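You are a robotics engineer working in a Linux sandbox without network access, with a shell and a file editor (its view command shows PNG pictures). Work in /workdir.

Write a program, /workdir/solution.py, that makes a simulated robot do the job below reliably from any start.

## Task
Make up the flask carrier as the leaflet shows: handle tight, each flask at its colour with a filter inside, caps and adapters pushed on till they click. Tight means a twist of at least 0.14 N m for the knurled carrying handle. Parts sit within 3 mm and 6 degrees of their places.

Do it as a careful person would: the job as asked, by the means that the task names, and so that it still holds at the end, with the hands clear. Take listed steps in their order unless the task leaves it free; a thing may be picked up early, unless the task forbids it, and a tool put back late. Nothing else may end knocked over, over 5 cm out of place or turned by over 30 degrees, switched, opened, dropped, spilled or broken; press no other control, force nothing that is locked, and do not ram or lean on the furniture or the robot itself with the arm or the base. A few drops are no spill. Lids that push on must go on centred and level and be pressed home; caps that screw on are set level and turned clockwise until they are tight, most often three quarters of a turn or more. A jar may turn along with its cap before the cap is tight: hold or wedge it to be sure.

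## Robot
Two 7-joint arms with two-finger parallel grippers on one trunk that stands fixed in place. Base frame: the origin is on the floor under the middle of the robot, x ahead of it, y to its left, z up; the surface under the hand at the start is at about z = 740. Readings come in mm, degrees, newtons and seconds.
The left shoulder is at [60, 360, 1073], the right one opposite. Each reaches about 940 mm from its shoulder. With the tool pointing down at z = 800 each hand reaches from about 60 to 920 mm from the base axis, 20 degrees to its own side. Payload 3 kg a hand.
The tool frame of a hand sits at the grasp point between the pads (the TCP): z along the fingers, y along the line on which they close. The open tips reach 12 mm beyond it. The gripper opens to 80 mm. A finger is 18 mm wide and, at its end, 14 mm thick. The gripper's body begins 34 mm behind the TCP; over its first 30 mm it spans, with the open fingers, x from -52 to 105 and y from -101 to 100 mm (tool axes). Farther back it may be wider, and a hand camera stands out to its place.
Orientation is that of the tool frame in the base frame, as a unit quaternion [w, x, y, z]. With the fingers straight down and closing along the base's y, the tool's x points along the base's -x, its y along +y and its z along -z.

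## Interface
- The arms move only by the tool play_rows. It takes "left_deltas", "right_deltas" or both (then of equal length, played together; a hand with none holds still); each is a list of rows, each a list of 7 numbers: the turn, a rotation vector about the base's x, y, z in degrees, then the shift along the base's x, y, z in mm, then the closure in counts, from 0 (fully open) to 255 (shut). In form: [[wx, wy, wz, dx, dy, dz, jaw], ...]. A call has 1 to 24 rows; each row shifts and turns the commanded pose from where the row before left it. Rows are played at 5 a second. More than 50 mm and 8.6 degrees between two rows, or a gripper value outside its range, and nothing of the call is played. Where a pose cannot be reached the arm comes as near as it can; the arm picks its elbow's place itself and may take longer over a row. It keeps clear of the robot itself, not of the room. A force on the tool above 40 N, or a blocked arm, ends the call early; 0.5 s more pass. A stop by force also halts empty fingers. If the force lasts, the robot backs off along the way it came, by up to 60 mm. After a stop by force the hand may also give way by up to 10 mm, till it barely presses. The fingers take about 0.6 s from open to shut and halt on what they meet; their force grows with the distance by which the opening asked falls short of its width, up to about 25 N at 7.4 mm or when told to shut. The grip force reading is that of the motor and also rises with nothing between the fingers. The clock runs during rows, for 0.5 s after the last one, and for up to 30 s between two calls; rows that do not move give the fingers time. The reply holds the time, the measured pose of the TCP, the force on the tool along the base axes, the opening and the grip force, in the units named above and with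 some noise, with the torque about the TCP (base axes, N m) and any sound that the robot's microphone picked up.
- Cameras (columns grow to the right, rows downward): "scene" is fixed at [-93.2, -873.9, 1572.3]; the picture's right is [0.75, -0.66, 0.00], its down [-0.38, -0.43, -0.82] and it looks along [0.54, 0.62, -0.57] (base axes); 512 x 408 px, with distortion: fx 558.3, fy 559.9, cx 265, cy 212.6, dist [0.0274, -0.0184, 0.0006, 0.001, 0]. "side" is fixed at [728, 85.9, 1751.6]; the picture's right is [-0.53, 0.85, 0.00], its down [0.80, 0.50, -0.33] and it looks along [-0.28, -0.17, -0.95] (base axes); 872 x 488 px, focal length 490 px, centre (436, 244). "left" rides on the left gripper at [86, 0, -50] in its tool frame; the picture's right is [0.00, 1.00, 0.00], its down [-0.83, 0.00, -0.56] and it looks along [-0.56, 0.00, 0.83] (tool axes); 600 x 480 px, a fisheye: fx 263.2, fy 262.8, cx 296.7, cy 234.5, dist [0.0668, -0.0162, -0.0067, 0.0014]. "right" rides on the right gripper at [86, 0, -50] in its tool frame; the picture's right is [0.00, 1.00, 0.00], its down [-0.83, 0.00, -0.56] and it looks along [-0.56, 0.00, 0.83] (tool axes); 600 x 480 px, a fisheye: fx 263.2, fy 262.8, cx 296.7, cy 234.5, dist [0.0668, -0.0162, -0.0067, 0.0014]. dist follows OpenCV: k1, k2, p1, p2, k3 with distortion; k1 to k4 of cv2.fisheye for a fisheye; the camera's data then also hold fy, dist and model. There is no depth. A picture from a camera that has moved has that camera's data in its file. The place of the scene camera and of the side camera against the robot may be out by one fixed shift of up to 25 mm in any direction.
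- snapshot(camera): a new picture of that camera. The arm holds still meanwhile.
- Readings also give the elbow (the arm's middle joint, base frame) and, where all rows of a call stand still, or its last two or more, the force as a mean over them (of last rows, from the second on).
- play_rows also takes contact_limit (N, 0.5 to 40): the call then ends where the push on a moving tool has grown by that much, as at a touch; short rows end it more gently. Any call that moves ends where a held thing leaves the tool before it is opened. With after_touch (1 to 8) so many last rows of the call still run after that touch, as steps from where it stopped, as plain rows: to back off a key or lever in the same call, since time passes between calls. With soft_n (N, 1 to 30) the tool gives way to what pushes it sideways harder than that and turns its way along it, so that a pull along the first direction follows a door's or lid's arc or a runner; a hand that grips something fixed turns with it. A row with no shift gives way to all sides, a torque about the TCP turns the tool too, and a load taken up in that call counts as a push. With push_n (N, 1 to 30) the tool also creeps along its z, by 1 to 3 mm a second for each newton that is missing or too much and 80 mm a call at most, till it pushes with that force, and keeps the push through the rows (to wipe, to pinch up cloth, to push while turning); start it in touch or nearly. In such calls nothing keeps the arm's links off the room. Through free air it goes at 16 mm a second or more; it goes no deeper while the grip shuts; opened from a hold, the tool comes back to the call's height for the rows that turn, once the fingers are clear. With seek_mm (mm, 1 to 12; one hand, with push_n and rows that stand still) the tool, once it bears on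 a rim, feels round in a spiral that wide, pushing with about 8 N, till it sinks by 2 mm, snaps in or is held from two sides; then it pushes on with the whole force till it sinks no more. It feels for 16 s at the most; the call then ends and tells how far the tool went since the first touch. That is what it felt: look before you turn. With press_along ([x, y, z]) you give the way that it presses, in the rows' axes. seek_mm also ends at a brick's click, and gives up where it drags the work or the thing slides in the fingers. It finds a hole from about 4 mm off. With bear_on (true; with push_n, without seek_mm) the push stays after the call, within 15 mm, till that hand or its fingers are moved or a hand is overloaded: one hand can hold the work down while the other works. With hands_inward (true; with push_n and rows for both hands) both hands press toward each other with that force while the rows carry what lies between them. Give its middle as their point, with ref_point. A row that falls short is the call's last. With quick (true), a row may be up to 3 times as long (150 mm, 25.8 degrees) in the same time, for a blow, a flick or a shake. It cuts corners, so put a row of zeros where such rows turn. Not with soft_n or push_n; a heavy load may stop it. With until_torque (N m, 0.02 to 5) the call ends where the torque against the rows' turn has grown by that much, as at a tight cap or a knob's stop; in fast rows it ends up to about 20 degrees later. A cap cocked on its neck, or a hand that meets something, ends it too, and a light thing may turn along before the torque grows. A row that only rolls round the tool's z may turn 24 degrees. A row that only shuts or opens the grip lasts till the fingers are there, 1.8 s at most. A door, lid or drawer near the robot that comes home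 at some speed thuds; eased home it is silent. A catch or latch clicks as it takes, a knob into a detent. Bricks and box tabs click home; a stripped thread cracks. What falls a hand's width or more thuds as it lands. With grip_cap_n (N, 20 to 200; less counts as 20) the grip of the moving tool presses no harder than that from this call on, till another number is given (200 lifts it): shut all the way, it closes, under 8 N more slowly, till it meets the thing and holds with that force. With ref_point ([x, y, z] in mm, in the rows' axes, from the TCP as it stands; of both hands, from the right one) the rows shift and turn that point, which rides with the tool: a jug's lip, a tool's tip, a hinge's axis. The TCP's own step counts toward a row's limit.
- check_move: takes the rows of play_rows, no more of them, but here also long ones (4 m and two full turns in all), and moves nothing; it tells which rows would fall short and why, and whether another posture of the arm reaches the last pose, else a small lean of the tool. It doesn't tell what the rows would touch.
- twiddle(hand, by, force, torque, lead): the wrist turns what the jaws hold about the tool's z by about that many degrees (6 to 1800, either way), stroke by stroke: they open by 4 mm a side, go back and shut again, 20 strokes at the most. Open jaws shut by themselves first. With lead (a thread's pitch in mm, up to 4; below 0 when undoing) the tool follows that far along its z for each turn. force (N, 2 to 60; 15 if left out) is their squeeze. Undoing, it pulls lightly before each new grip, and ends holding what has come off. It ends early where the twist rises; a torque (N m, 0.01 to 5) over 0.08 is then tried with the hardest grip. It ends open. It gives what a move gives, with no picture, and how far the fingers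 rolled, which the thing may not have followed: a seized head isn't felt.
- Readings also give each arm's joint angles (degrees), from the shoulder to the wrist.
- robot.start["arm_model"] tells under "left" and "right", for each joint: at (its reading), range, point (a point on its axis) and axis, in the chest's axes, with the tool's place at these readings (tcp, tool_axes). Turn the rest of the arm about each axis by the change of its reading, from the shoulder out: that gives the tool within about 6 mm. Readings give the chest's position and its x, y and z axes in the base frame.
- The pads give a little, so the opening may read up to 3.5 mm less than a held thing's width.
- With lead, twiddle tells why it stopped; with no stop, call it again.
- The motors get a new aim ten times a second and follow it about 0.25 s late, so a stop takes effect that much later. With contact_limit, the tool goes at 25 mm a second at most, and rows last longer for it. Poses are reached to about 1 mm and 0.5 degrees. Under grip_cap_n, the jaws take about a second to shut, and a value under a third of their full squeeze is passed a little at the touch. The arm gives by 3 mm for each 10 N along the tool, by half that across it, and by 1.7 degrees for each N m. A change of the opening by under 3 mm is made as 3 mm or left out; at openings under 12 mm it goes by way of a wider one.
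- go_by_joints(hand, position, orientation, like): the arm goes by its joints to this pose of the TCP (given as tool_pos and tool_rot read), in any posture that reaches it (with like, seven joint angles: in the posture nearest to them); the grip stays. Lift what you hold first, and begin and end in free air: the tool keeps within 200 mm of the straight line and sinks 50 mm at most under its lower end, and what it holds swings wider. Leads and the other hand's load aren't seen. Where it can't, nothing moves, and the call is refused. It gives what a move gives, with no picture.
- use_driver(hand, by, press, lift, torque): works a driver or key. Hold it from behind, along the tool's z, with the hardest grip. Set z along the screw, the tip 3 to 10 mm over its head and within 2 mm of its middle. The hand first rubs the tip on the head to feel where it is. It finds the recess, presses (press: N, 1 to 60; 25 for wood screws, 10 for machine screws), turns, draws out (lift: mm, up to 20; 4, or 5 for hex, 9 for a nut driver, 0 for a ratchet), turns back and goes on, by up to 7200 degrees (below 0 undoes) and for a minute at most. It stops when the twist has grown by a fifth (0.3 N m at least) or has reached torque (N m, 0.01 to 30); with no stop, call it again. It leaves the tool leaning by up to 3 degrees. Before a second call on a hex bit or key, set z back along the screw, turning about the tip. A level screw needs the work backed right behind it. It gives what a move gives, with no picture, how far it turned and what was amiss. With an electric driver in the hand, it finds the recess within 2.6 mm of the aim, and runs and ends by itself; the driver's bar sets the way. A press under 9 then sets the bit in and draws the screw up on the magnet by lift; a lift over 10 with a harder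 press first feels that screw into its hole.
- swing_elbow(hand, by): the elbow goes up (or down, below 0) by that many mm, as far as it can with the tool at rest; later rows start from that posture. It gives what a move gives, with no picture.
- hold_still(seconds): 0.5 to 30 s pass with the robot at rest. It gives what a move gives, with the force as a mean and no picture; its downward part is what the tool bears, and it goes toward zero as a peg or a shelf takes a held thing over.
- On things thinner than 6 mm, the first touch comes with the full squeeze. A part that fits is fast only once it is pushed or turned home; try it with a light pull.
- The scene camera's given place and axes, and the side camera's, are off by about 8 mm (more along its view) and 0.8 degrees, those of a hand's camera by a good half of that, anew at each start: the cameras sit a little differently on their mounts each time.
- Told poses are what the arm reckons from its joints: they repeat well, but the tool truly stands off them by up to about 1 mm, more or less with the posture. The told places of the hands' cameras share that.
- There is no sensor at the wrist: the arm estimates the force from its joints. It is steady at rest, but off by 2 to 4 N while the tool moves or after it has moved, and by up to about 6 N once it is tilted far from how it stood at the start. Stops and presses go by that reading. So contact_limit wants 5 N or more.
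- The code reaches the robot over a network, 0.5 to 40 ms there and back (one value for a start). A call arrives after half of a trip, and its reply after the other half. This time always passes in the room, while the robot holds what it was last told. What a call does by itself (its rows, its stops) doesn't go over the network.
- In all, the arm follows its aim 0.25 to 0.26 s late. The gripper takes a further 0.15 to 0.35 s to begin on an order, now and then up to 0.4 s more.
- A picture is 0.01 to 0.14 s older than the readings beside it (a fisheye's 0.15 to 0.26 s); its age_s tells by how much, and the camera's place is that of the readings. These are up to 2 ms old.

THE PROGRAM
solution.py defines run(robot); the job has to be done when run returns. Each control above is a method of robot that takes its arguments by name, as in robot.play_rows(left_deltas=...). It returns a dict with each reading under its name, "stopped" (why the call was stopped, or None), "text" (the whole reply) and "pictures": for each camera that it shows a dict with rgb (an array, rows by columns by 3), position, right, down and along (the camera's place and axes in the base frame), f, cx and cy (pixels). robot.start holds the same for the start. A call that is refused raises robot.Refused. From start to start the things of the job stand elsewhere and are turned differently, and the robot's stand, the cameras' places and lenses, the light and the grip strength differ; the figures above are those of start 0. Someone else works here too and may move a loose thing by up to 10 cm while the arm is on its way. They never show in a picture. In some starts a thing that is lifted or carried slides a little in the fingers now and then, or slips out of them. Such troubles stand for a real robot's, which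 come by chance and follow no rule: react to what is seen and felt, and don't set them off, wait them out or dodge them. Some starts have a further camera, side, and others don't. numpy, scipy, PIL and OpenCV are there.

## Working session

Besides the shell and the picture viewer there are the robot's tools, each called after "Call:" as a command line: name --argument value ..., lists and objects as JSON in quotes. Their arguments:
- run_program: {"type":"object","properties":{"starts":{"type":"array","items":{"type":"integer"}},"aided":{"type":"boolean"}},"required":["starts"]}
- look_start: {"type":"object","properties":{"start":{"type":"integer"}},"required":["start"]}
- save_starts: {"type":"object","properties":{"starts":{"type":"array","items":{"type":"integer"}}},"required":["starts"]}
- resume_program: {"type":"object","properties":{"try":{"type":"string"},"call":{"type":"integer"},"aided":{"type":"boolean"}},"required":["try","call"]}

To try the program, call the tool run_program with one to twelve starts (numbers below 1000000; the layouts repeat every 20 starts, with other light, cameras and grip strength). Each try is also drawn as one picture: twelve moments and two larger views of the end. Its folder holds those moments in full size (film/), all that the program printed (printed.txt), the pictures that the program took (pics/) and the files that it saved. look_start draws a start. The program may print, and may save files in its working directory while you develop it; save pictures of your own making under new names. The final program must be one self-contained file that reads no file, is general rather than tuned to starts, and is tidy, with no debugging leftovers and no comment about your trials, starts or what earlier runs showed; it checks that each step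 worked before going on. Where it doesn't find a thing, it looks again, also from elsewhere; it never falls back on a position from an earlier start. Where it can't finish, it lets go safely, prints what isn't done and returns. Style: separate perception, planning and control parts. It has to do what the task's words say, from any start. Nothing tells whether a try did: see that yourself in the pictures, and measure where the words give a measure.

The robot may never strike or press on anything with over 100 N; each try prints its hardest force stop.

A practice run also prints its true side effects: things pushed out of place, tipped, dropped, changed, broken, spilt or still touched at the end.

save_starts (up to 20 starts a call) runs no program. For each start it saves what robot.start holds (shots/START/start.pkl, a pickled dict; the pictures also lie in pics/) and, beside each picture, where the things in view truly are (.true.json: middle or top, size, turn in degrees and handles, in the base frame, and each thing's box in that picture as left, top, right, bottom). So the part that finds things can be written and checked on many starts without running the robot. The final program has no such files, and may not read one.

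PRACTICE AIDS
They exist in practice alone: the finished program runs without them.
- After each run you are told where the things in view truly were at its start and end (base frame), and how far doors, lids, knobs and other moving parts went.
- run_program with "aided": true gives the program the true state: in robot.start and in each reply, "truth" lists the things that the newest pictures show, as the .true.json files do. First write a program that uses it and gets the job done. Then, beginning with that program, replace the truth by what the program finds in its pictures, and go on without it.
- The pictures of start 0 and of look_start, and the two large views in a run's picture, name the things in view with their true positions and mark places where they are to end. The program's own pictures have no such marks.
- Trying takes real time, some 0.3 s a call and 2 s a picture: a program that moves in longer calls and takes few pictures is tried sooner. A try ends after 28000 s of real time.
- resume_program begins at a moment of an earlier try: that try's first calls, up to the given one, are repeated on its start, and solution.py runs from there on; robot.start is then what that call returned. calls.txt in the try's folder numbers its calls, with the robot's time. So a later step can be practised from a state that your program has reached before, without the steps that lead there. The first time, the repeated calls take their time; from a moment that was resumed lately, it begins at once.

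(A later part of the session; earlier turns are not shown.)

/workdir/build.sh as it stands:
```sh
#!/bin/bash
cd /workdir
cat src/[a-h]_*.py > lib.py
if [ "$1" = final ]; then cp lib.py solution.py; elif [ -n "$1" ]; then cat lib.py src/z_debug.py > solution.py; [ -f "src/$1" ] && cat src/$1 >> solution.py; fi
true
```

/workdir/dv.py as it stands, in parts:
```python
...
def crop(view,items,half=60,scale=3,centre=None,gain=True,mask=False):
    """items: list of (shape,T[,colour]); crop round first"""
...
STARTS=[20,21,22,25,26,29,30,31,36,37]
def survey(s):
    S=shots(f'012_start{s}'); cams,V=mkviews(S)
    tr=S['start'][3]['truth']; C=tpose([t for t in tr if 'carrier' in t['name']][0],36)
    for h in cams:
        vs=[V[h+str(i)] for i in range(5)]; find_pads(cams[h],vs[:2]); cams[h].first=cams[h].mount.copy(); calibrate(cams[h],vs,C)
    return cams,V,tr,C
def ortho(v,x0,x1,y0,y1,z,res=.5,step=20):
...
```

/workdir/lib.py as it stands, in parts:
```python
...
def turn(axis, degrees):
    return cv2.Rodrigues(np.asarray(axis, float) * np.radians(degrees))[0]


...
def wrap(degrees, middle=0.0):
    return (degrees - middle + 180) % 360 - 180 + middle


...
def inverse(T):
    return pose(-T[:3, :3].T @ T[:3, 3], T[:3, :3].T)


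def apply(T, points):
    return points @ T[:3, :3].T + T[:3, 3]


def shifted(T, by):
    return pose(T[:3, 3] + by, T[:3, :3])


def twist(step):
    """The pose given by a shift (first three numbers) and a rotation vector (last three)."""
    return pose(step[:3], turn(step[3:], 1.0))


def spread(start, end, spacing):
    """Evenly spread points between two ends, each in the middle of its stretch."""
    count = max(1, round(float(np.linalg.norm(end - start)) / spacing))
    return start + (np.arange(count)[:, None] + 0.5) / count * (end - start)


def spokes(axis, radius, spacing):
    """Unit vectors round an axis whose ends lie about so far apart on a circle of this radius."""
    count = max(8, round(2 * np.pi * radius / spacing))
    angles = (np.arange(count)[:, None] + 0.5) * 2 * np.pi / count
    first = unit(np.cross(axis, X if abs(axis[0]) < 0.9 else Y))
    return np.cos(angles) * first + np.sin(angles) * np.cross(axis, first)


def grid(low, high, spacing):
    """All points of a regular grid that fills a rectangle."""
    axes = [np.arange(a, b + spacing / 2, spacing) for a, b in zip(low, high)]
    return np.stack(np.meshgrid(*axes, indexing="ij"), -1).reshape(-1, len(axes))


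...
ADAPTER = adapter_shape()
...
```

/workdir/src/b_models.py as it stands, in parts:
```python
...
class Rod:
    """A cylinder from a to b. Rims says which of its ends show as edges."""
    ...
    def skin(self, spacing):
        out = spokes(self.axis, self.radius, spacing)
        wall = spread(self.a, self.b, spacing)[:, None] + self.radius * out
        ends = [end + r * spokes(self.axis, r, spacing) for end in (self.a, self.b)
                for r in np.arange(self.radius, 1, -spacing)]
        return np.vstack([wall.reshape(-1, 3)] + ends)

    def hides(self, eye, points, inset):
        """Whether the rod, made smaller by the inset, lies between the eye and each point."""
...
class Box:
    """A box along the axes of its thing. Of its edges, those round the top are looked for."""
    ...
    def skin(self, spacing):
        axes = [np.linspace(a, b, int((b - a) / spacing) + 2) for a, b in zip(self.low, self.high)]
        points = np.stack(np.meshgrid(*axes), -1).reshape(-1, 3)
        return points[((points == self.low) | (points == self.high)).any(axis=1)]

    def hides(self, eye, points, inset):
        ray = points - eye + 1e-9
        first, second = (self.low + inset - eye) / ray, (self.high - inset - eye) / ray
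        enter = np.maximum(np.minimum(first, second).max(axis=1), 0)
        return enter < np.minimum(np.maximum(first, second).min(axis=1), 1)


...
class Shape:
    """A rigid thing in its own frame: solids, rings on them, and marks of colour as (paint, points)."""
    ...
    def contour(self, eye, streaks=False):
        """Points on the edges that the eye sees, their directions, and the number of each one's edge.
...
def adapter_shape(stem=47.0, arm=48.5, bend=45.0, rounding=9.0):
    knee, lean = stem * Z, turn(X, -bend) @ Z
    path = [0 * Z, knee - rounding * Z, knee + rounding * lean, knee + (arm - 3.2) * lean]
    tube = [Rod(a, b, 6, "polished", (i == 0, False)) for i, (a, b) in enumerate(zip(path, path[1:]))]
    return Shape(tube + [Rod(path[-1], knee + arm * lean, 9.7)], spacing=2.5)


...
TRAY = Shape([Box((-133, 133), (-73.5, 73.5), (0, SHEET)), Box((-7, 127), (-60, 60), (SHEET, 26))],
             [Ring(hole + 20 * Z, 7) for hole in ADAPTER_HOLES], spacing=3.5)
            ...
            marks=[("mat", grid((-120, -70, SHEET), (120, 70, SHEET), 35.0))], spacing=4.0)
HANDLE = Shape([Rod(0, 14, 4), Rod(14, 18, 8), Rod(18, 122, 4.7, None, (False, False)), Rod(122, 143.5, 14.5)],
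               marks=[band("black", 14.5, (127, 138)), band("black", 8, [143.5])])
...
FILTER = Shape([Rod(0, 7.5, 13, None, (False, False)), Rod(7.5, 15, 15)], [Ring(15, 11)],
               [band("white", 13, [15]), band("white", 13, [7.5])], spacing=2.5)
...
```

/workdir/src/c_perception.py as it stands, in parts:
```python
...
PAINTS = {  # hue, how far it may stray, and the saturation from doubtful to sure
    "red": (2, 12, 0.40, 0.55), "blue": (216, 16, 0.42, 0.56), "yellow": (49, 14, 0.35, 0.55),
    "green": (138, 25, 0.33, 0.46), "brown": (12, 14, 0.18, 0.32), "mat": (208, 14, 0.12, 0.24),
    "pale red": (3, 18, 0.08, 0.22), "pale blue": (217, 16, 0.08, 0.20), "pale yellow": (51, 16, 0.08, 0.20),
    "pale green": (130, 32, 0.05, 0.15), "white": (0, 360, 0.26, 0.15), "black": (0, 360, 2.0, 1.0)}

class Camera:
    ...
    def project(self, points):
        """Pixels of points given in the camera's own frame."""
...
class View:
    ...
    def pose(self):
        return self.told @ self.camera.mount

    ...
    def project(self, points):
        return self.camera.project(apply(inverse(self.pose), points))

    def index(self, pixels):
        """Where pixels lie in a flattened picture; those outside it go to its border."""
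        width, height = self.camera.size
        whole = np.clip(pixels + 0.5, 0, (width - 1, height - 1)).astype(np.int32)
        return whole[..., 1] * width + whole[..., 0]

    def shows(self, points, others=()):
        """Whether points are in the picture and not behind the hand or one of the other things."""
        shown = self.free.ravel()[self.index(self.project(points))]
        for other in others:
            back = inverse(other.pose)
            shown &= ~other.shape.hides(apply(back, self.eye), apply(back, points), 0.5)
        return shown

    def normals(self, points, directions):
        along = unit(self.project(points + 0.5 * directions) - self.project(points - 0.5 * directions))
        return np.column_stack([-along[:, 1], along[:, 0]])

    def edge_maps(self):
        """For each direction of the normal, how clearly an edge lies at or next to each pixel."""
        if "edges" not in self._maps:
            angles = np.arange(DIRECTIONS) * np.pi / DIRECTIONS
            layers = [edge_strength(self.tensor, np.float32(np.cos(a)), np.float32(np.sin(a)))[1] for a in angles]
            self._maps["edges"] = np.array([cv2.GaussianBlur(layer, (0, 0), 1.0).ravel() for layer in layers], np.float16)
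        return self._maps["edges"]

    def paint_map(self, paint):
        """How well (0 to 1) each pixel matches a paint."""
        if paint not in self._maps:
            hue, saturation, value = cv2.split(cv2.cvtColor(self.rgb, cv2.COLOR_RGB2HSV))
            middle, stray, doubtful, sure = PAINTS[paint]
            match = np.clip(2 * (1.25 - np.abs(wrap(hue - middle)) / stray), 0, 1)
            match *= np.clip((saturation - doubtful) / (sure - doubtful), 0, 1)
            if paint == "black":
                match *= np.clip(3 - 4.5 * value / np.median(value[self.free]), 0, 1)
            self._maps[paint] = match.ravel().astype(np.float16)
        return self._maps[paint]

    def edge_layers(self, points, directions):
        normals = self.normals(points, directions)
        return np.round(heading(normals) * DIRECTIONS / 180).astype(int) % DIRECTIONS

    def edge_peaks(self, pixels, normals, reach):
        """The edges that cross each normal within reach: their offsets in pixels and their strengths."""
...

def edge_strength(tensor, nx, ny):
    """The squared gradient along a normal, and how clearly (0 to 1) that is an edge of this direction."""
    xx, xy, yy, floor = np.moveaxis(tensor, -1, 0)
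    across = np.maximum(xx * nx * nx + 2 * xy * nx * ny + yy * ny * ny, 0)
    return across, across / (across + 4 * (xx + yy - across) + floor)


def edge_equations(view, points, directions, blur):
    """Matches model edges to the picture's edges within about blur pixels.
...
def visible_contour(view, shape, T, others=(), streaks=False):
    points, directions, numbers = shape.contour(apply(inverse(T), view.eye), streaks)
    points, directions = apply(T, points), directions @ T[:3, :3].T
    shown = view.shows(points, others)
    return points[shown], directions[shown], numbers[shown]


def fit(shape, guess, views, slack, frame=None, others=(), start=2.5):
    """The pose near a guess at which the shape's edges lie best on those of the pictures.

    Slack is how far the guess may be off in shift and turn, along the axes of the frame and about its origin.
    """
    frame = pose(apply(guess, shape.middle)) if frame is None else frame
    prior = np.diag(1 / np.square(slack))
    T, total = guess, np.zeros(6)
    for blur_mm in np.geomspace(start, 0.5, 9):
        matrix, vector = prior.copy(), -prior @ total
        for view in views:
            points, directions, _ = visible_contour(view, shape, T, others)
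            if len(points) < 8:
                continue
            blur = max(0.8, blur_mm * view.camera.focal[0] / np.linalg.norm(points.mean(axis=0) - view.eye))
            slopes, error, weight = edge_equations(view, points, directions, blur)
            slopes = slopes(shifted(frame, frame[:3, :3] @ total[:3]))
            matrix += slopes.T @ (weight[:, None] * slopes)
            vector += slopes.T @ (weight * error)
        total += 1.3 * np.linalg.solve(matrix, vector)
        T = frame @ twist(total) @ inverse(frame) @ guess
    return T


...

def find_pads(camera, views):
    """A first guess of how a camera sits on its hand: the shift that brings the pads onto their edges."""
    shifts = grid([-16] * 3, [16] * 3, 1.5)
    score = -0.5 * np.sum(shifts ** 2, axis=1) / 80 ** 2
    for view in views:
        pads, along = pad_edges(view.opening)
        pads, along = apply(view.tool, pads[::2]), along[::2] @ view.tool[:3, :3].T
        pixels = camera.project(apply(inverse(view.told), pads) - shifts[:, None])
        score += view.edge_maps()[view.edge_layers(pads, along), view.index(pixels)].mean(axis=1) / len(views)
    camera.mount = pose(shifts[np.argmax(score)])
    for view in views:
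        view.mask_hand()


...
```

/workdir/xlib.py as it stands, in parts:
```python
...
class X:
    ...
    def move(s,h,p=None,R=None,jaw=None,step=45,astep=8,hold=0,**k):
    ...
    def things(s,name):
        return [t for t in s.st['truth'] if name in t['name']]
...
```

View /workdir/v/a0.png

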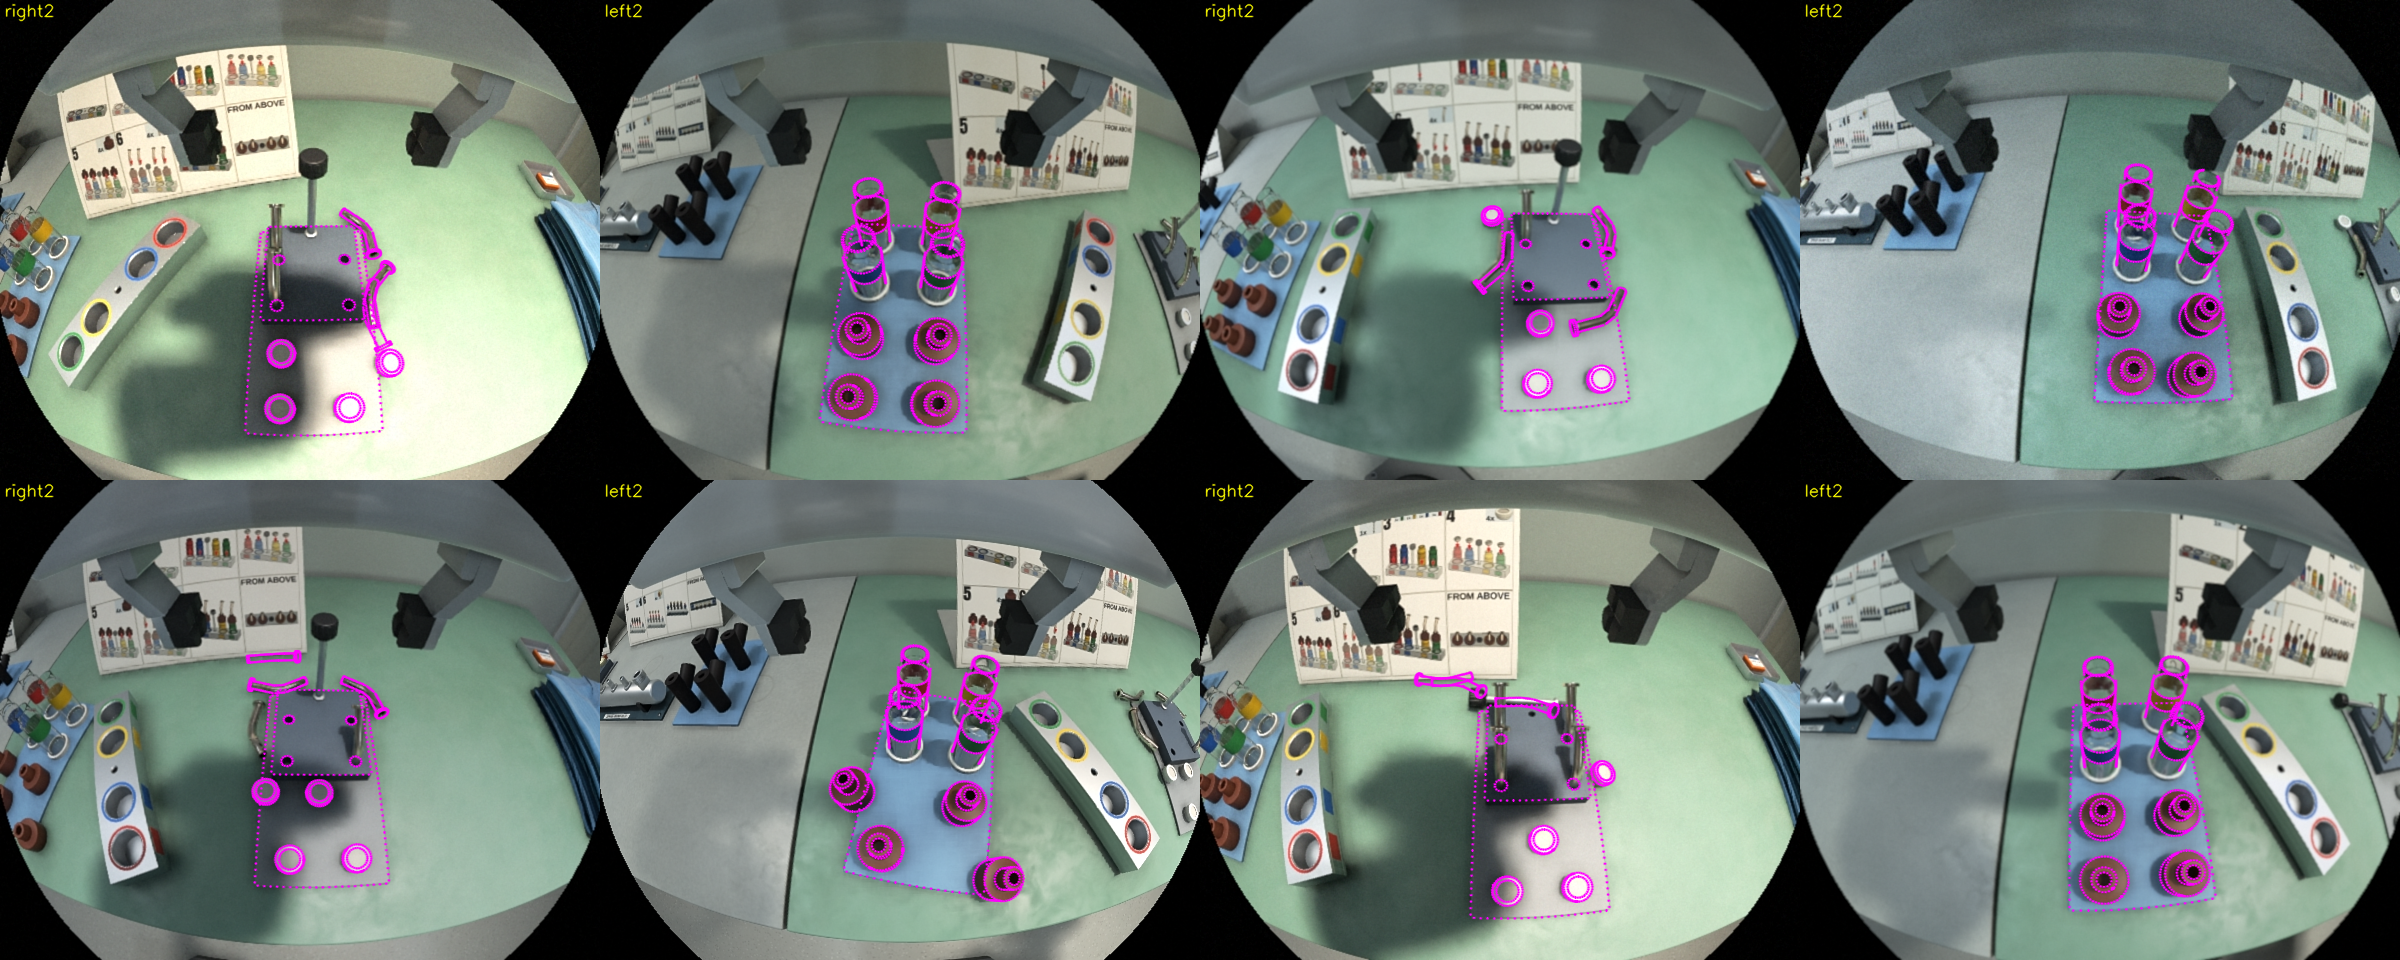

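```bash
cd /workdir; cat > t9.py <<'EOF'
from dv import *
import collections
st=collections.defaultdict(list); ims=[]
for s in STARTS:
    cams,V,tr,C=survey(s); c=[]; lf=[]
    for t in tr:
        if 'adapter' in t['name'] and t['tilt']>30:
            v=V['right3']; ims.append(crop(v,[(ADAPTER,pose((0,0,-1e4)))],half=55,scale=2,centre=np.array(t['centre']),gain=False))
        if 'adapter' in t['name'] and t['tilt']<8:
            R=turn(Z,t['yaw'])@turn(X,-t['tilt']); T=pose(np.array(t['centre'])-R@ADAPTER.middle,R)
            for k in(2,3,4):
                v=V['right%d'%k]; P=apply(T,ADAPTER.solids[2].a+np.linspace(0,1,12)[:,None]*(ADAPTER.solids[2].b-ADAPTER.solids[2].a))
                c.extend(v.rgb.reshape(-1,3)[v.index(v.project(P))])
    v=V['right0']; g=grid((380,-100,740),(440,100,740),20)
    hsv=lambda c:cv2.cvtColor(np.array(c,np.float32)[None],cv2.COLOR_RGB2HSV)[0]*(1,100,1)
    c=np.array(c); w=100*(c[:,0]-c[:,1])/c.sum(1)*3; b=100*(c[:,1]-c[:,2])/c.sum(1)*3
    print(s,'steel R-G',np.percentile(w,[10,50,90]),'G-B',np.percentile(b,[10,50,90]),'H',np.percentile(hsv(c)[:,0],[10,50,90]),'S',np.percentile(hsv(c)[:,1],[10,50,90]),'leaflet',np.median(hsv(v.rgb.reshape(-1,3)[v.index(v.project(grid((C[0,3]+245,-100,770),(C[0,3]+245,100,790),5)))]),0))
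for s in (20,22,30,37):
    cams,V,tr,C=survey(s); ims.append(cv2.resize(ortho(V['right0'],600,1000,-330,330,740,1.5,50),None,fx=1,fy=1))
cv2.imwrite('v/a.png',np.vstack([cv2.copyMakeBorder(mosaic(ims[:-4],7),0,0,0,0,0),cv2.copyMakeBorder(mosaic(ims[-4:],4),0,0,0,1680-4*267,0)]))
EOF
python3 t9.py
```

```text
20 steel R-G [-6.   1.1 10.1] G-B [11.7 16.5 20.5] H [36.7 56.1 80.7] S [12.2 17.6 24.7] leaflet [ 40.9  18.7 196.7]
21 steel R-G [-6.6 -3.2 -2. ] G-B [ 7.2  9.5 13.5] H [72.7 80.4 97.4] S [ 7.   9.2 12.7] leaflet [151.5  24.6 148.6]
22 steel R-G [-3.5 -1.6  1. ] G-B [ 2.   6.3 12.3] H [ 53.4  82.4 130.4] S [ 2.2  6.4 12.7] leaflet [ 64.4   7.1 137.7]
25 steel R-G [-2.9  2.3  8.8] G-B [ 8.8 13.8 22.2] H [36.9 50.6 70.4] S [ 9.9 16.4 21.9] leaflet [ 40.3  15.5 172.1]
26 steel R-G [-5.7  0.2  3.7] G-B [ 7.5 10.7 18. ] H [44.9 58.8 81.5] S [ 7.5 12.2 17.8] leaflet [ 50.7  19.  123.1]
29 steel R-G [-4.8 -1.6  0.3] G-B [1.6 3.  4.7] H [ 56.2 100.1 154.3] S [2.2 3.8 5.5] leaflet [ 81.1   3.6 181.8]
30 steel R-G [-11.   -2.6   0.2] G-B [ 5.6  9.2 15. ] H [ 58.9  79.9 116.8] S [ 5.4  9.5 14.2] leaflet [ 80.4   6.2 183.2]
31 steel R-G [-9.2 -4.6 -1.8] G-B [ 6.3 11.1 22.5] H [ 69.2  85.3 104.4] S [ 6.1 10.6 20.3] leaflet [ 72.2   9.1 140.4]
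36 steel R-G [-0.8  1.7  3.4] G-B [ 8.5 11.7 14.1] H [45.7 51.9 64.5] S [ 9.4 12.6 15.7] leaflet [ 56.3   6.8 209.4]
37 steel R-G [-5.6  4.4  7. ] G-B [15.1 18.3 29.2] H [43.1 49.8 76.8] S [14.6 21.5 26.6] leaflet [ 46.   19.5 131.8]
```

View /workdir/v/a.png

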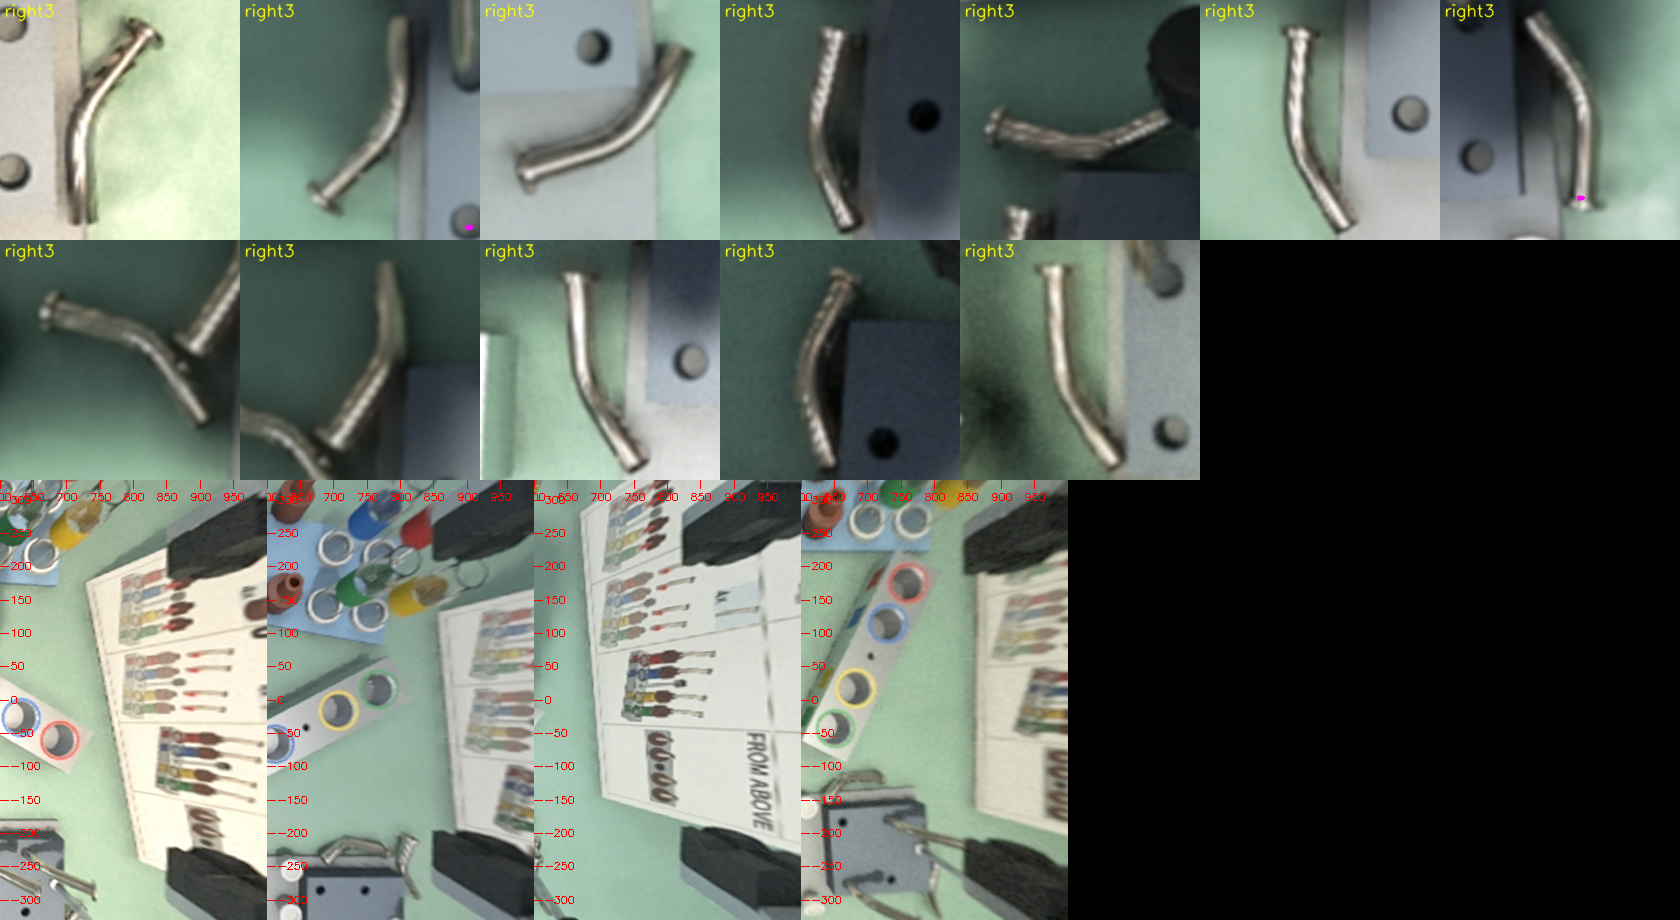

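```bash
cd /workdir; python3 - <<'EOF'
p='src/b_models.py'; s=open(p).read()
s=s.replace('''    return Shape(tube + [Rod(path[-1], knee + arm * lean, 9.7)], spacing=2.5)''','''    crown = np.vstack([spread(rod.a, rod.b, 7.0) + 6 * side for rod in tube for side in spokes(rod.axis, 6, 5.0)])
    return Shape(tube + [Rod(path[-1], knee + arm * lean, 9.7, "polished")], marks=[("warm", crown)], spacing=2.5)''')
s=s.replace('''HANDLE = Shape(''','''LEAFLET = Shape([Box((0, 297), (-210, 210), (-3, 0))], marks=[("warm", grid((15, -195, 0), (150, 195, 0), 26.0))],
                spacing=6.0)
HANDLE = Shape(''')
open(p,'w').write(s)

p='src/c_perception.py'; s=open(p).read()
s=s.replace(''', "white": (0, 360, 0.26, 0.15), "black": (0, 360, 2.0, 1.0)}''','''}''')
i=s.index('    def paint_map'); j=s.index('    def edge_layers')
s=s[:i]+'''    def paint_map(self, paint):
        """How well (0 to 1) each pixel matches a paint."""
        if paint not in self._maps:
            hue, saturation, value = cv2.split(cv2.cvtColor(self.rgb, cv2.COLOR_RGB2HSV))
            if paint == "black":
                match = ramp(value / np.median(value[self.free]), 0.67, 0.45)
            elif paint == "white":
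                match = ramp(saturation, 0.28, 0.17)
            elif paint == "warm":  # steel and paper, against the cool colours of the bench and the block
                match = ramp(3 * self.rgb[..., 0] / (self.rgb.sum(axis=2) + 1), 0.93, 0.985)
            else:
                middle, stray, doubtful, sure = PAINTS[paint]
                match = ramp(np.abs(wrap(hue - middle)) / stray, 1.25, 0.75) * ramp(saturation, doubtful, sure)
            self._maps[paint] = match.ravel().astype(np.float16)
        return self._maps[paint]

'''+s[j:]
s=s.replace('''def edge_strength(''','''def ramp(value, zero, one):
    return np.clip((value - zero) / (one - zero), 0, 1)


def edge_strength(''')
i=s.index('def fit('); j=s.index('def find_pads(')
s=s[:i]+'''def visible_marks(view, shape, T, others=()):
    """The shape's marks of colour, with only the points that the camera sees."""
    eye = apply(inverse(T), view.eye)
    marks = [(paint, apply(T, points[~shape.hides(eye, points, 0.05)])) for paint, points in shape.marks]
    return [(paint, points[view.shows(points, others)]) for paint, points in marks]


def likeness(edge, colour):
    return edge * (0.25 + 0.75 * colour)


def share_seen(view, shape, T, others=()):
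    whole = shape.contour(apply(inverse(T), view.eye))[0]
    return view.shows(apply(T, whole), others).mean()


def quality(shape, T, views, others=()):
    """How well (0 to 1) the pictures show the shape at this pose."""
    edges, colours = [np.zeros(6)], []
    for view in views:
        points, directions, _ = visible_contour(view, shape, T, others)
        if len(points) < 8:
            continue
        within = max(1.2, 0.8 * view.pixels_per_mm(points))
        offsets, strengths = view.edge_peaks(view.project(points), view.normals(points, directions), int(2 * within) + 1)
        edges.append((strengths * np.exp(-0.5 * (offsets / within) ** 2)).max(axis=1))
        for paint, spots in visible_marks(view, shape, T, others):
            colours.extend(view.paint_map(paint)[view.index(view.project(spots))])
    return likeness(np.concatenate(edges).mean(), np.mean(colours, dtype=float) if colours else 1.0)


class Probes:
    """Points on a shape at which the pictures are sampled to rate, roughly but fast, many poses near one pose."""

    def __init__(self, shape, T, views, count, others=()):
        self.sets, self.count, self.painted = [], count, bool(shape.marks)
        for view in views:
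            points, directions, _ = shape.contour(apply(inverse(T), view.eye), streaks=True)
            points, directions = apply(T, points), directions @ T[:3, :3].T
            chosen = self._pick(view, points, count, others)
            self.sets.append((0, view, points[chosen], view.edge_layers(points[chosen], directions[chosen])))
            for paint, spots in shape.marks:
                spots = apply(T, spots[~shape.hides(apply(inverse(T), view.eye), spots, 0.05)])
                self.sets.append((1, view, spots[self._pick(view, spots, count // 3 // len(shape.marks) + 1, others)], paint))

    @staticmethod
    def _pick(view, points, count, others):
        chosen = np.unique(np.linspace(0, len(points) - 1, min(count, len(points))).astype(int))
        return chosen[~view.hidden(points[chosen], others)]

    def rate(self, move):
        """Ratings of a batch of poses; move takes points at the first pose to where they lie at each of them."""
        sums, counts = [0.0, 0.0], [0.3 * self.count, 0.1]
        for row, view, points, what in self.sets:
            index = view.index(view.project(move(points)))
            values = view.paint_map(what)[index] if row else view.edge_maps()[what, index]
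            free = view.free.ravel()[index]
            sums[row] += (values * free).sum(axis=1, dtype=np.float32)
            counts[row] += free.sum(axis=1)
        return likeness(sums[0] / counts[0], sums[1] / counts[1] if self.painted else 1.0)


def explore(shape, guess, views, slack, frame, others):
    """The best-rated step away from a guess, by drawing ever tighter batches of random steps."""
    random = np.random.default_rng(0)
    probes, origin, axes = Probes(shape, guess, views, 90, others), frame[:3, 3], frame[:3, :3]
    middle, scatter = np.zeros(6), np.diag(np.square(slack))
    for _ in range(6):
        steps = random.multivariate_normal(middle, scatter, 250)
        turns = Rotation.from_rotvec(steps[:, 3:] @ axes.T, degrees=True).as_matrix().transpose(0, 2, 1)
        ratings = probes.rate(lambda points: (points - origin) @ turns + (origin + steps[:, :3] @ axes.T)[:, None])
        best = steps[np.argsort(0.002 * np.sum(np.square(steps / slack), axis=1) - ratings)[:15]]
        middle, scatter = best.mean(axis=0), 0.8 * np.cov(best.T) + 0.2 * scatter
    return middle


def fit(shape, guess, views, slack, frame=None, others=(), rough=False):
    """The pose near a guess at which the shape's edges lie best on those of the pictures.

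    Slack is how far the guess may be off in shift and turn, along the axes of the frame and about its origin.
    A rough guess is first improved by a random search.
    """
    frame = pose(apply(guess, shape.middle)) if frame is None else frame
    prior = np.diag(1 / np.square(slack))
    step = explore(shape, guess, views, slack, frame, others) if rough else np.zeros(6)
    for within in np.geomspace(1.5 if rough else 2.2, 0.5, 7):
        T = frame @ twist(step) @ inverse(frame) @ guess
        matrix, vector = prior.copy(), -prior @ step
        for view in views:
            points, directions, _ = visible_contour(view, shape, T, others)
            if len(points) < 8:
                continue
            slopes, error, weight = edge_equations(view, points, directions, max(0.8, within * view.pixels_per_mm(points)))
            slopes = slopes(shifted(frame, frame[:3, :3] @ step[:3]))
            weight *= min(0.3, 30 / len(points))  # errors along an edge are not independent
            matrix += slopes.T @ (weight[:, None] * slopes)
            vector += slopes.T @ (weight * error)
        step += 1.3 * np.linalg.solve(matrix, vector)
    return frame @ twist(step) @ inverse(frame) @ guess


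def candidates(shape, turns, places, views, most):
    """The likeliest poses of a shape that is turned in one of the given ways and rests on one of the places."""
    tile_of = np.unique((places[:, :2] - places[:, :2].min(axis=0)) // 130, axis=0, return_inverse=True)[1]
    found = []
    for tile, R in itertools.product(np.unique(tile_of), turns):
        here = places[tile_of == tile] - Z * ((shape.skin - shape.middle) @ R[2]).min()
        centre = here.mean(axis=0)
        for count, keep in ((14, max(100, len(here) // 12)), (60, 40)):
            probes = Probes(shape, pose(centre - R @ shape.middle, R), views, count)
            ratings = probes.rate(lambda points: points + (here - centre)[:, None])
            best = np.argsort(-ratings)[:keep]
            here, ratings = here[best], ratings[best]
        found += [(rating, place, R) for rating, place in zip(ratings, here)]
    kept = []
    for _, place, R in sorted(found, key=lambda entry: -entry[0])[:1500]:
        T = pose(place - R @ shape.middle, R)
        ends = apply(T, shape.skin[[0, -1]])
        if all(np.linalg.norm(ends - other, axis=1).max() > 14 for _, other in kept):
            kept.append((T, ends))
            if len(kept) == most:
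                break
    return [T for T, _ in kept]


'''+s[j:]
i=s.index('    def shows('); j=s.index('    def normals(')
s=s[:i]+'''    def pixels_per_mm(self, points):
        return self.camera.focal[0] / np.linalg.norm(points.mean(axis=0) - self.eye)

    def hidden(self, points, others):
        """Whether points lie behind one of the other things."""
        hidden = np.zeros(len(points), bool)
        if len(points):
            sight, eye = points - self.eye, self.eye
            for other in others:
                toward = other.middle - eye
                nearest = np.clip(sight @ toward / np.sum(sight * sight, axis=1), 0, 1)[:, None] * sight
                if np.linalg.norm(nearest - toward, axis=1).min() < other.shape.reach:
                    back = inverse(other.pose)
                    hidden |= other.shape.hides(apply(back, eye), apply(back, points), 0.5)
        return hidden

    def shows(self, points, others=()):
        """Whether points are in the picture and not behind the hand or one of the other things."""
        return self.free.ravel()[self.index(self.project(points))] & ~self.hidden(points, others)

'''+s[j:]
open(p,'w').write(s)
EOF
./build.sh
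cat > t8.py <<'EOF'
from dv import *
class O: 
    def __init__(s,shape,pose): s.shape,s.pose=shape,pose; s.middle=apply(pose,shape.middle)
flat=lambda sp:np.full(len(sp),740.)
def best(shape,turns,spots,vs,ground,most,slack,others=(),allv=None):
    t0=time.time(); c=candidates(shape,turns,np.column_stack([spots,ground(spots)]),vs,most); t1=time.time(); vs=allv or vs
    r=[(quality(shape,T,vs,others),T) for T in [fit(shape,T,vs,slack,others=others,rough=True) for T in c]]
    r.sort(key=lambda e:-e[0]); k=[]
    for q,T in r:
        if all(np.linalg.norm(apply(T,shape.middle)-apply(U,shape.middle))>20 or np.linalg.norm(T[:3,3]-U[:3,3])>60 for _,U in k): k.append((q,T))
    return k,f'{t1-t0:.1f}+{time.time()-t1:.1f}s'
yaws=lambda step,lo=0,hi=360:[turn(Z,a) for a in np.arange(lo,hi,step)]
ims=[]
for s in STARTS[int(sys.argv[1]):int(sys.argv[2])]:
    cams,V,tr,C=survey(s); L=[V['left%d'%i] for i in(2,3,4)]; Rv=[V['right%d'%i] for i in(2,3,4)]
    def rep(tag,shape,res,key,n):
        k,tm=res; cs=np.array([t['centre'] for t in tr if key in t['name']] or [[0,0,0]])
        print(s,tag,tm,' '.join(f'{q:.2f}({np.linalg.norm(cs-apply(T,shape.middle),axis=1).min():.0f})' for q,T in k[:n+3])); return [O(shape,T) for q,T in k[:n]]
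    lf=rep('leaflet',LEAFLET,best(LEAFLET,[R@turn(Y,-60) for R in yaws(3,-21,22)],grid(C[:2,3]+(200,-120),C[:2,3]+(400,120),6),[V['right0'],V['right2']],flat,4,[6,6,.01,.01,.01,2],(),[V['right%d'%i] for i in range(5)]),'xx',1)
    k,_=best(TRAY,yaws(2.5,-15,16),grid((400,-420),(750,-130),4),Rv,flat,2,[4,4,.01,.01,.01,2]); tray=[O(TRAY,k[0][1])]
    def ground(sp):
        z=flat(sp)
        for o in tray:
            p=apply(inverse(o.pose),np.column_stack([sp,z]))
            for b in o.shape.solids[:1]: z[((p[:,:2]>b.low[:2])&(p[:,:2]<b.high[:2])).all(1)]=746
        return z
    fi=rep('filter',FILTER,best(FILTER,[np.eye(3)],grid((280,-500),(880,-80),2.5),Rv,ground,10,[2,2,3,12,12,.1],tray+lf),'filter',4)
    lying=[R@turn(Y,sd) for R in yaws(12) for sd in(90,-90)]
    c=tray[0].pose[:2,3]
    ad=rep('lying',ADAPTER,best(ADAPTER,lying,grid(c-(80,130),c+(220,130),4),Rv[:2],ground,14,[3,3,3,10,10,6],tray+lf,Rv+[V['right0']]),'adapter',3)
    ims+=[crop(V['right3'],[(o.shape,o.pose) for o in tray+fi+ad],half=120,scale=4.5,centre=apply(tray[0].pose,np.array([50,0,0.]))),cv2.resize(whole(V['right2'],[(o.shape,o.pose) for o in lf]),(338,270))]
cv2.imwrite('v/a%s.png'%sys.argv[1],np.vstack([mosaic(ims[::2],5),cv2.copyMakeBorder(mosaic(ims[1::2],5),0,0,0,2700-5*338,0)]))
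EOF
(python3 t8.py 0 5 > /tmp/o1 &  python3 t8.py 5 10 > /tmp/o2; wait); cat /tmp/o1 /tmp/o2 | sort -k2,2 -s; python3 -c "
import cv2,numpy as np
cv2.imwrite('v/a.png',cv2.resize(np.vstack([cv2.imread('v/a0.png')[:540],cv2.imread('v/a5.png')]),None,fx=.74,fy=.74,interpolation=cv2.INTER_AREA))"
```

```text
20 filter 0.3+0.4s 0.69(2) 0.64(2) 0.49(1) 0.42(2) 0.40(61) 0.27(216) 0.22(302)
21 filter 0.3+0.4s 0.68(2) 0.63(2) 0.61(3) 0.47(4) 0.33(190) 0.23(158) 0.21(207)
22 filter 0.3+0.4s 0.69(1) 0.67(1) 0.67(1) 0.65(2) 0.27(105) 0.26(179) 0.22(84)
25 filter 0.3+0.4s 0.64(2) 0.63(2) 0.58(1) 0.58(262) 0.55(2) 0.48(273) 0.39(138)
26 filter 0.3+0.4s 0.61(2) 0.61(2) 0.57(2) 0.56(1) 0.51(323) 0.28(209) 0.27(232)
29 filter 0.3+0.4s 0.70(2) 0.69(1) 0.64(2) 0.63(1) 0.26(60) 0.25(257) 0.25(138)
30 filter 0.2+0.3s 0.72(1) 0.63(1) 0.62(2) 0.48(1) 0.43(395) 0.33(356) 0.27(458)
31 filter 0.3+0.4s 0.65(2) 0.62(2) 0.61(2) 0.58(3) 0.26(132) 0.22(269) 0.22(256)
36 filter 0.3+0.4s 0.65(1) 0.57(0) 0.55(2) 0.45(0) 0.31(207) 0.26(154) 0.26(115)
37 filter 0.3+0.4s 0.61(1) 0.60(2) 0.56(2) 0.56(2) 0.33(247) 0.32(256) 0.27(113)
20 leaflet 0.2+0.4s 0.69(1210)
21 leaflet 0.2+0.3s 0.42(1213) 0.37(1208)
22 leaflet 0.2+0.3s 0.72(1286)
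25 leaflet 0.2+0.4s 0.76(1273)
26 leaflet 0.2+0.4s 0.67(1192)
29 leaflet 0.2+0.4s 0.69(1223)
30 leaflet 0.2+0.3s 0.70(1156)
31 leaflet 0.2+0.3s 0.66(1214)
36 leaflet 0.2+0.3s 0.59(1253)
37 leaflet 0.2+0.3s 0.72(1276)
20 lying 2.9+1.0s 0.48(2) 0.43(99) 0.42(7) 0.40(105) 0.29(19)
21 lying 3.1+1.0s 0.41(2) 0.39(8) 0.34(128) 0.33(3) 0.32(129) 0.32(11)
22 lying 2.8+0.9s 0.35(3) 0.32(2) 0.32(8) 0.32(111) 0.30(116) 0.26(6)
25 lying 2.9+0.7s 0.22(58) 0.19(70) 0.19(42) 0.18(62) 0.18(77) 0.16(43)
26 lying 2.9+1.0s 0.42(104) 0.35(2) 0.33(99) 0.31(9) 0.24(86) 0.24(81)
29 lying 2.8+1.0s 0.35(10) 0.32(5) 0.28(132) 0.21(138)
30 lying 2.7+0.9s 0.24(129) 0.21(136) 0.14(119) 0.14(36) 0.11(44) 0.09(34)
31 lying 2.8+1.0s 0.38(3) 0.37(1) 0.37(7) 0.36(88) 0.35(83) 0.30(10)
36 lying 2.7+0.8s 0.43(1) 0.41(8) 0.31(5) 0.30(9) 0.18(56) 0.16(52)
37 lying 2.9+1.0s 0.39(131) 0.35(8) 0.35(134) 0.34(7) 0.17(124) 0.16(130)
```

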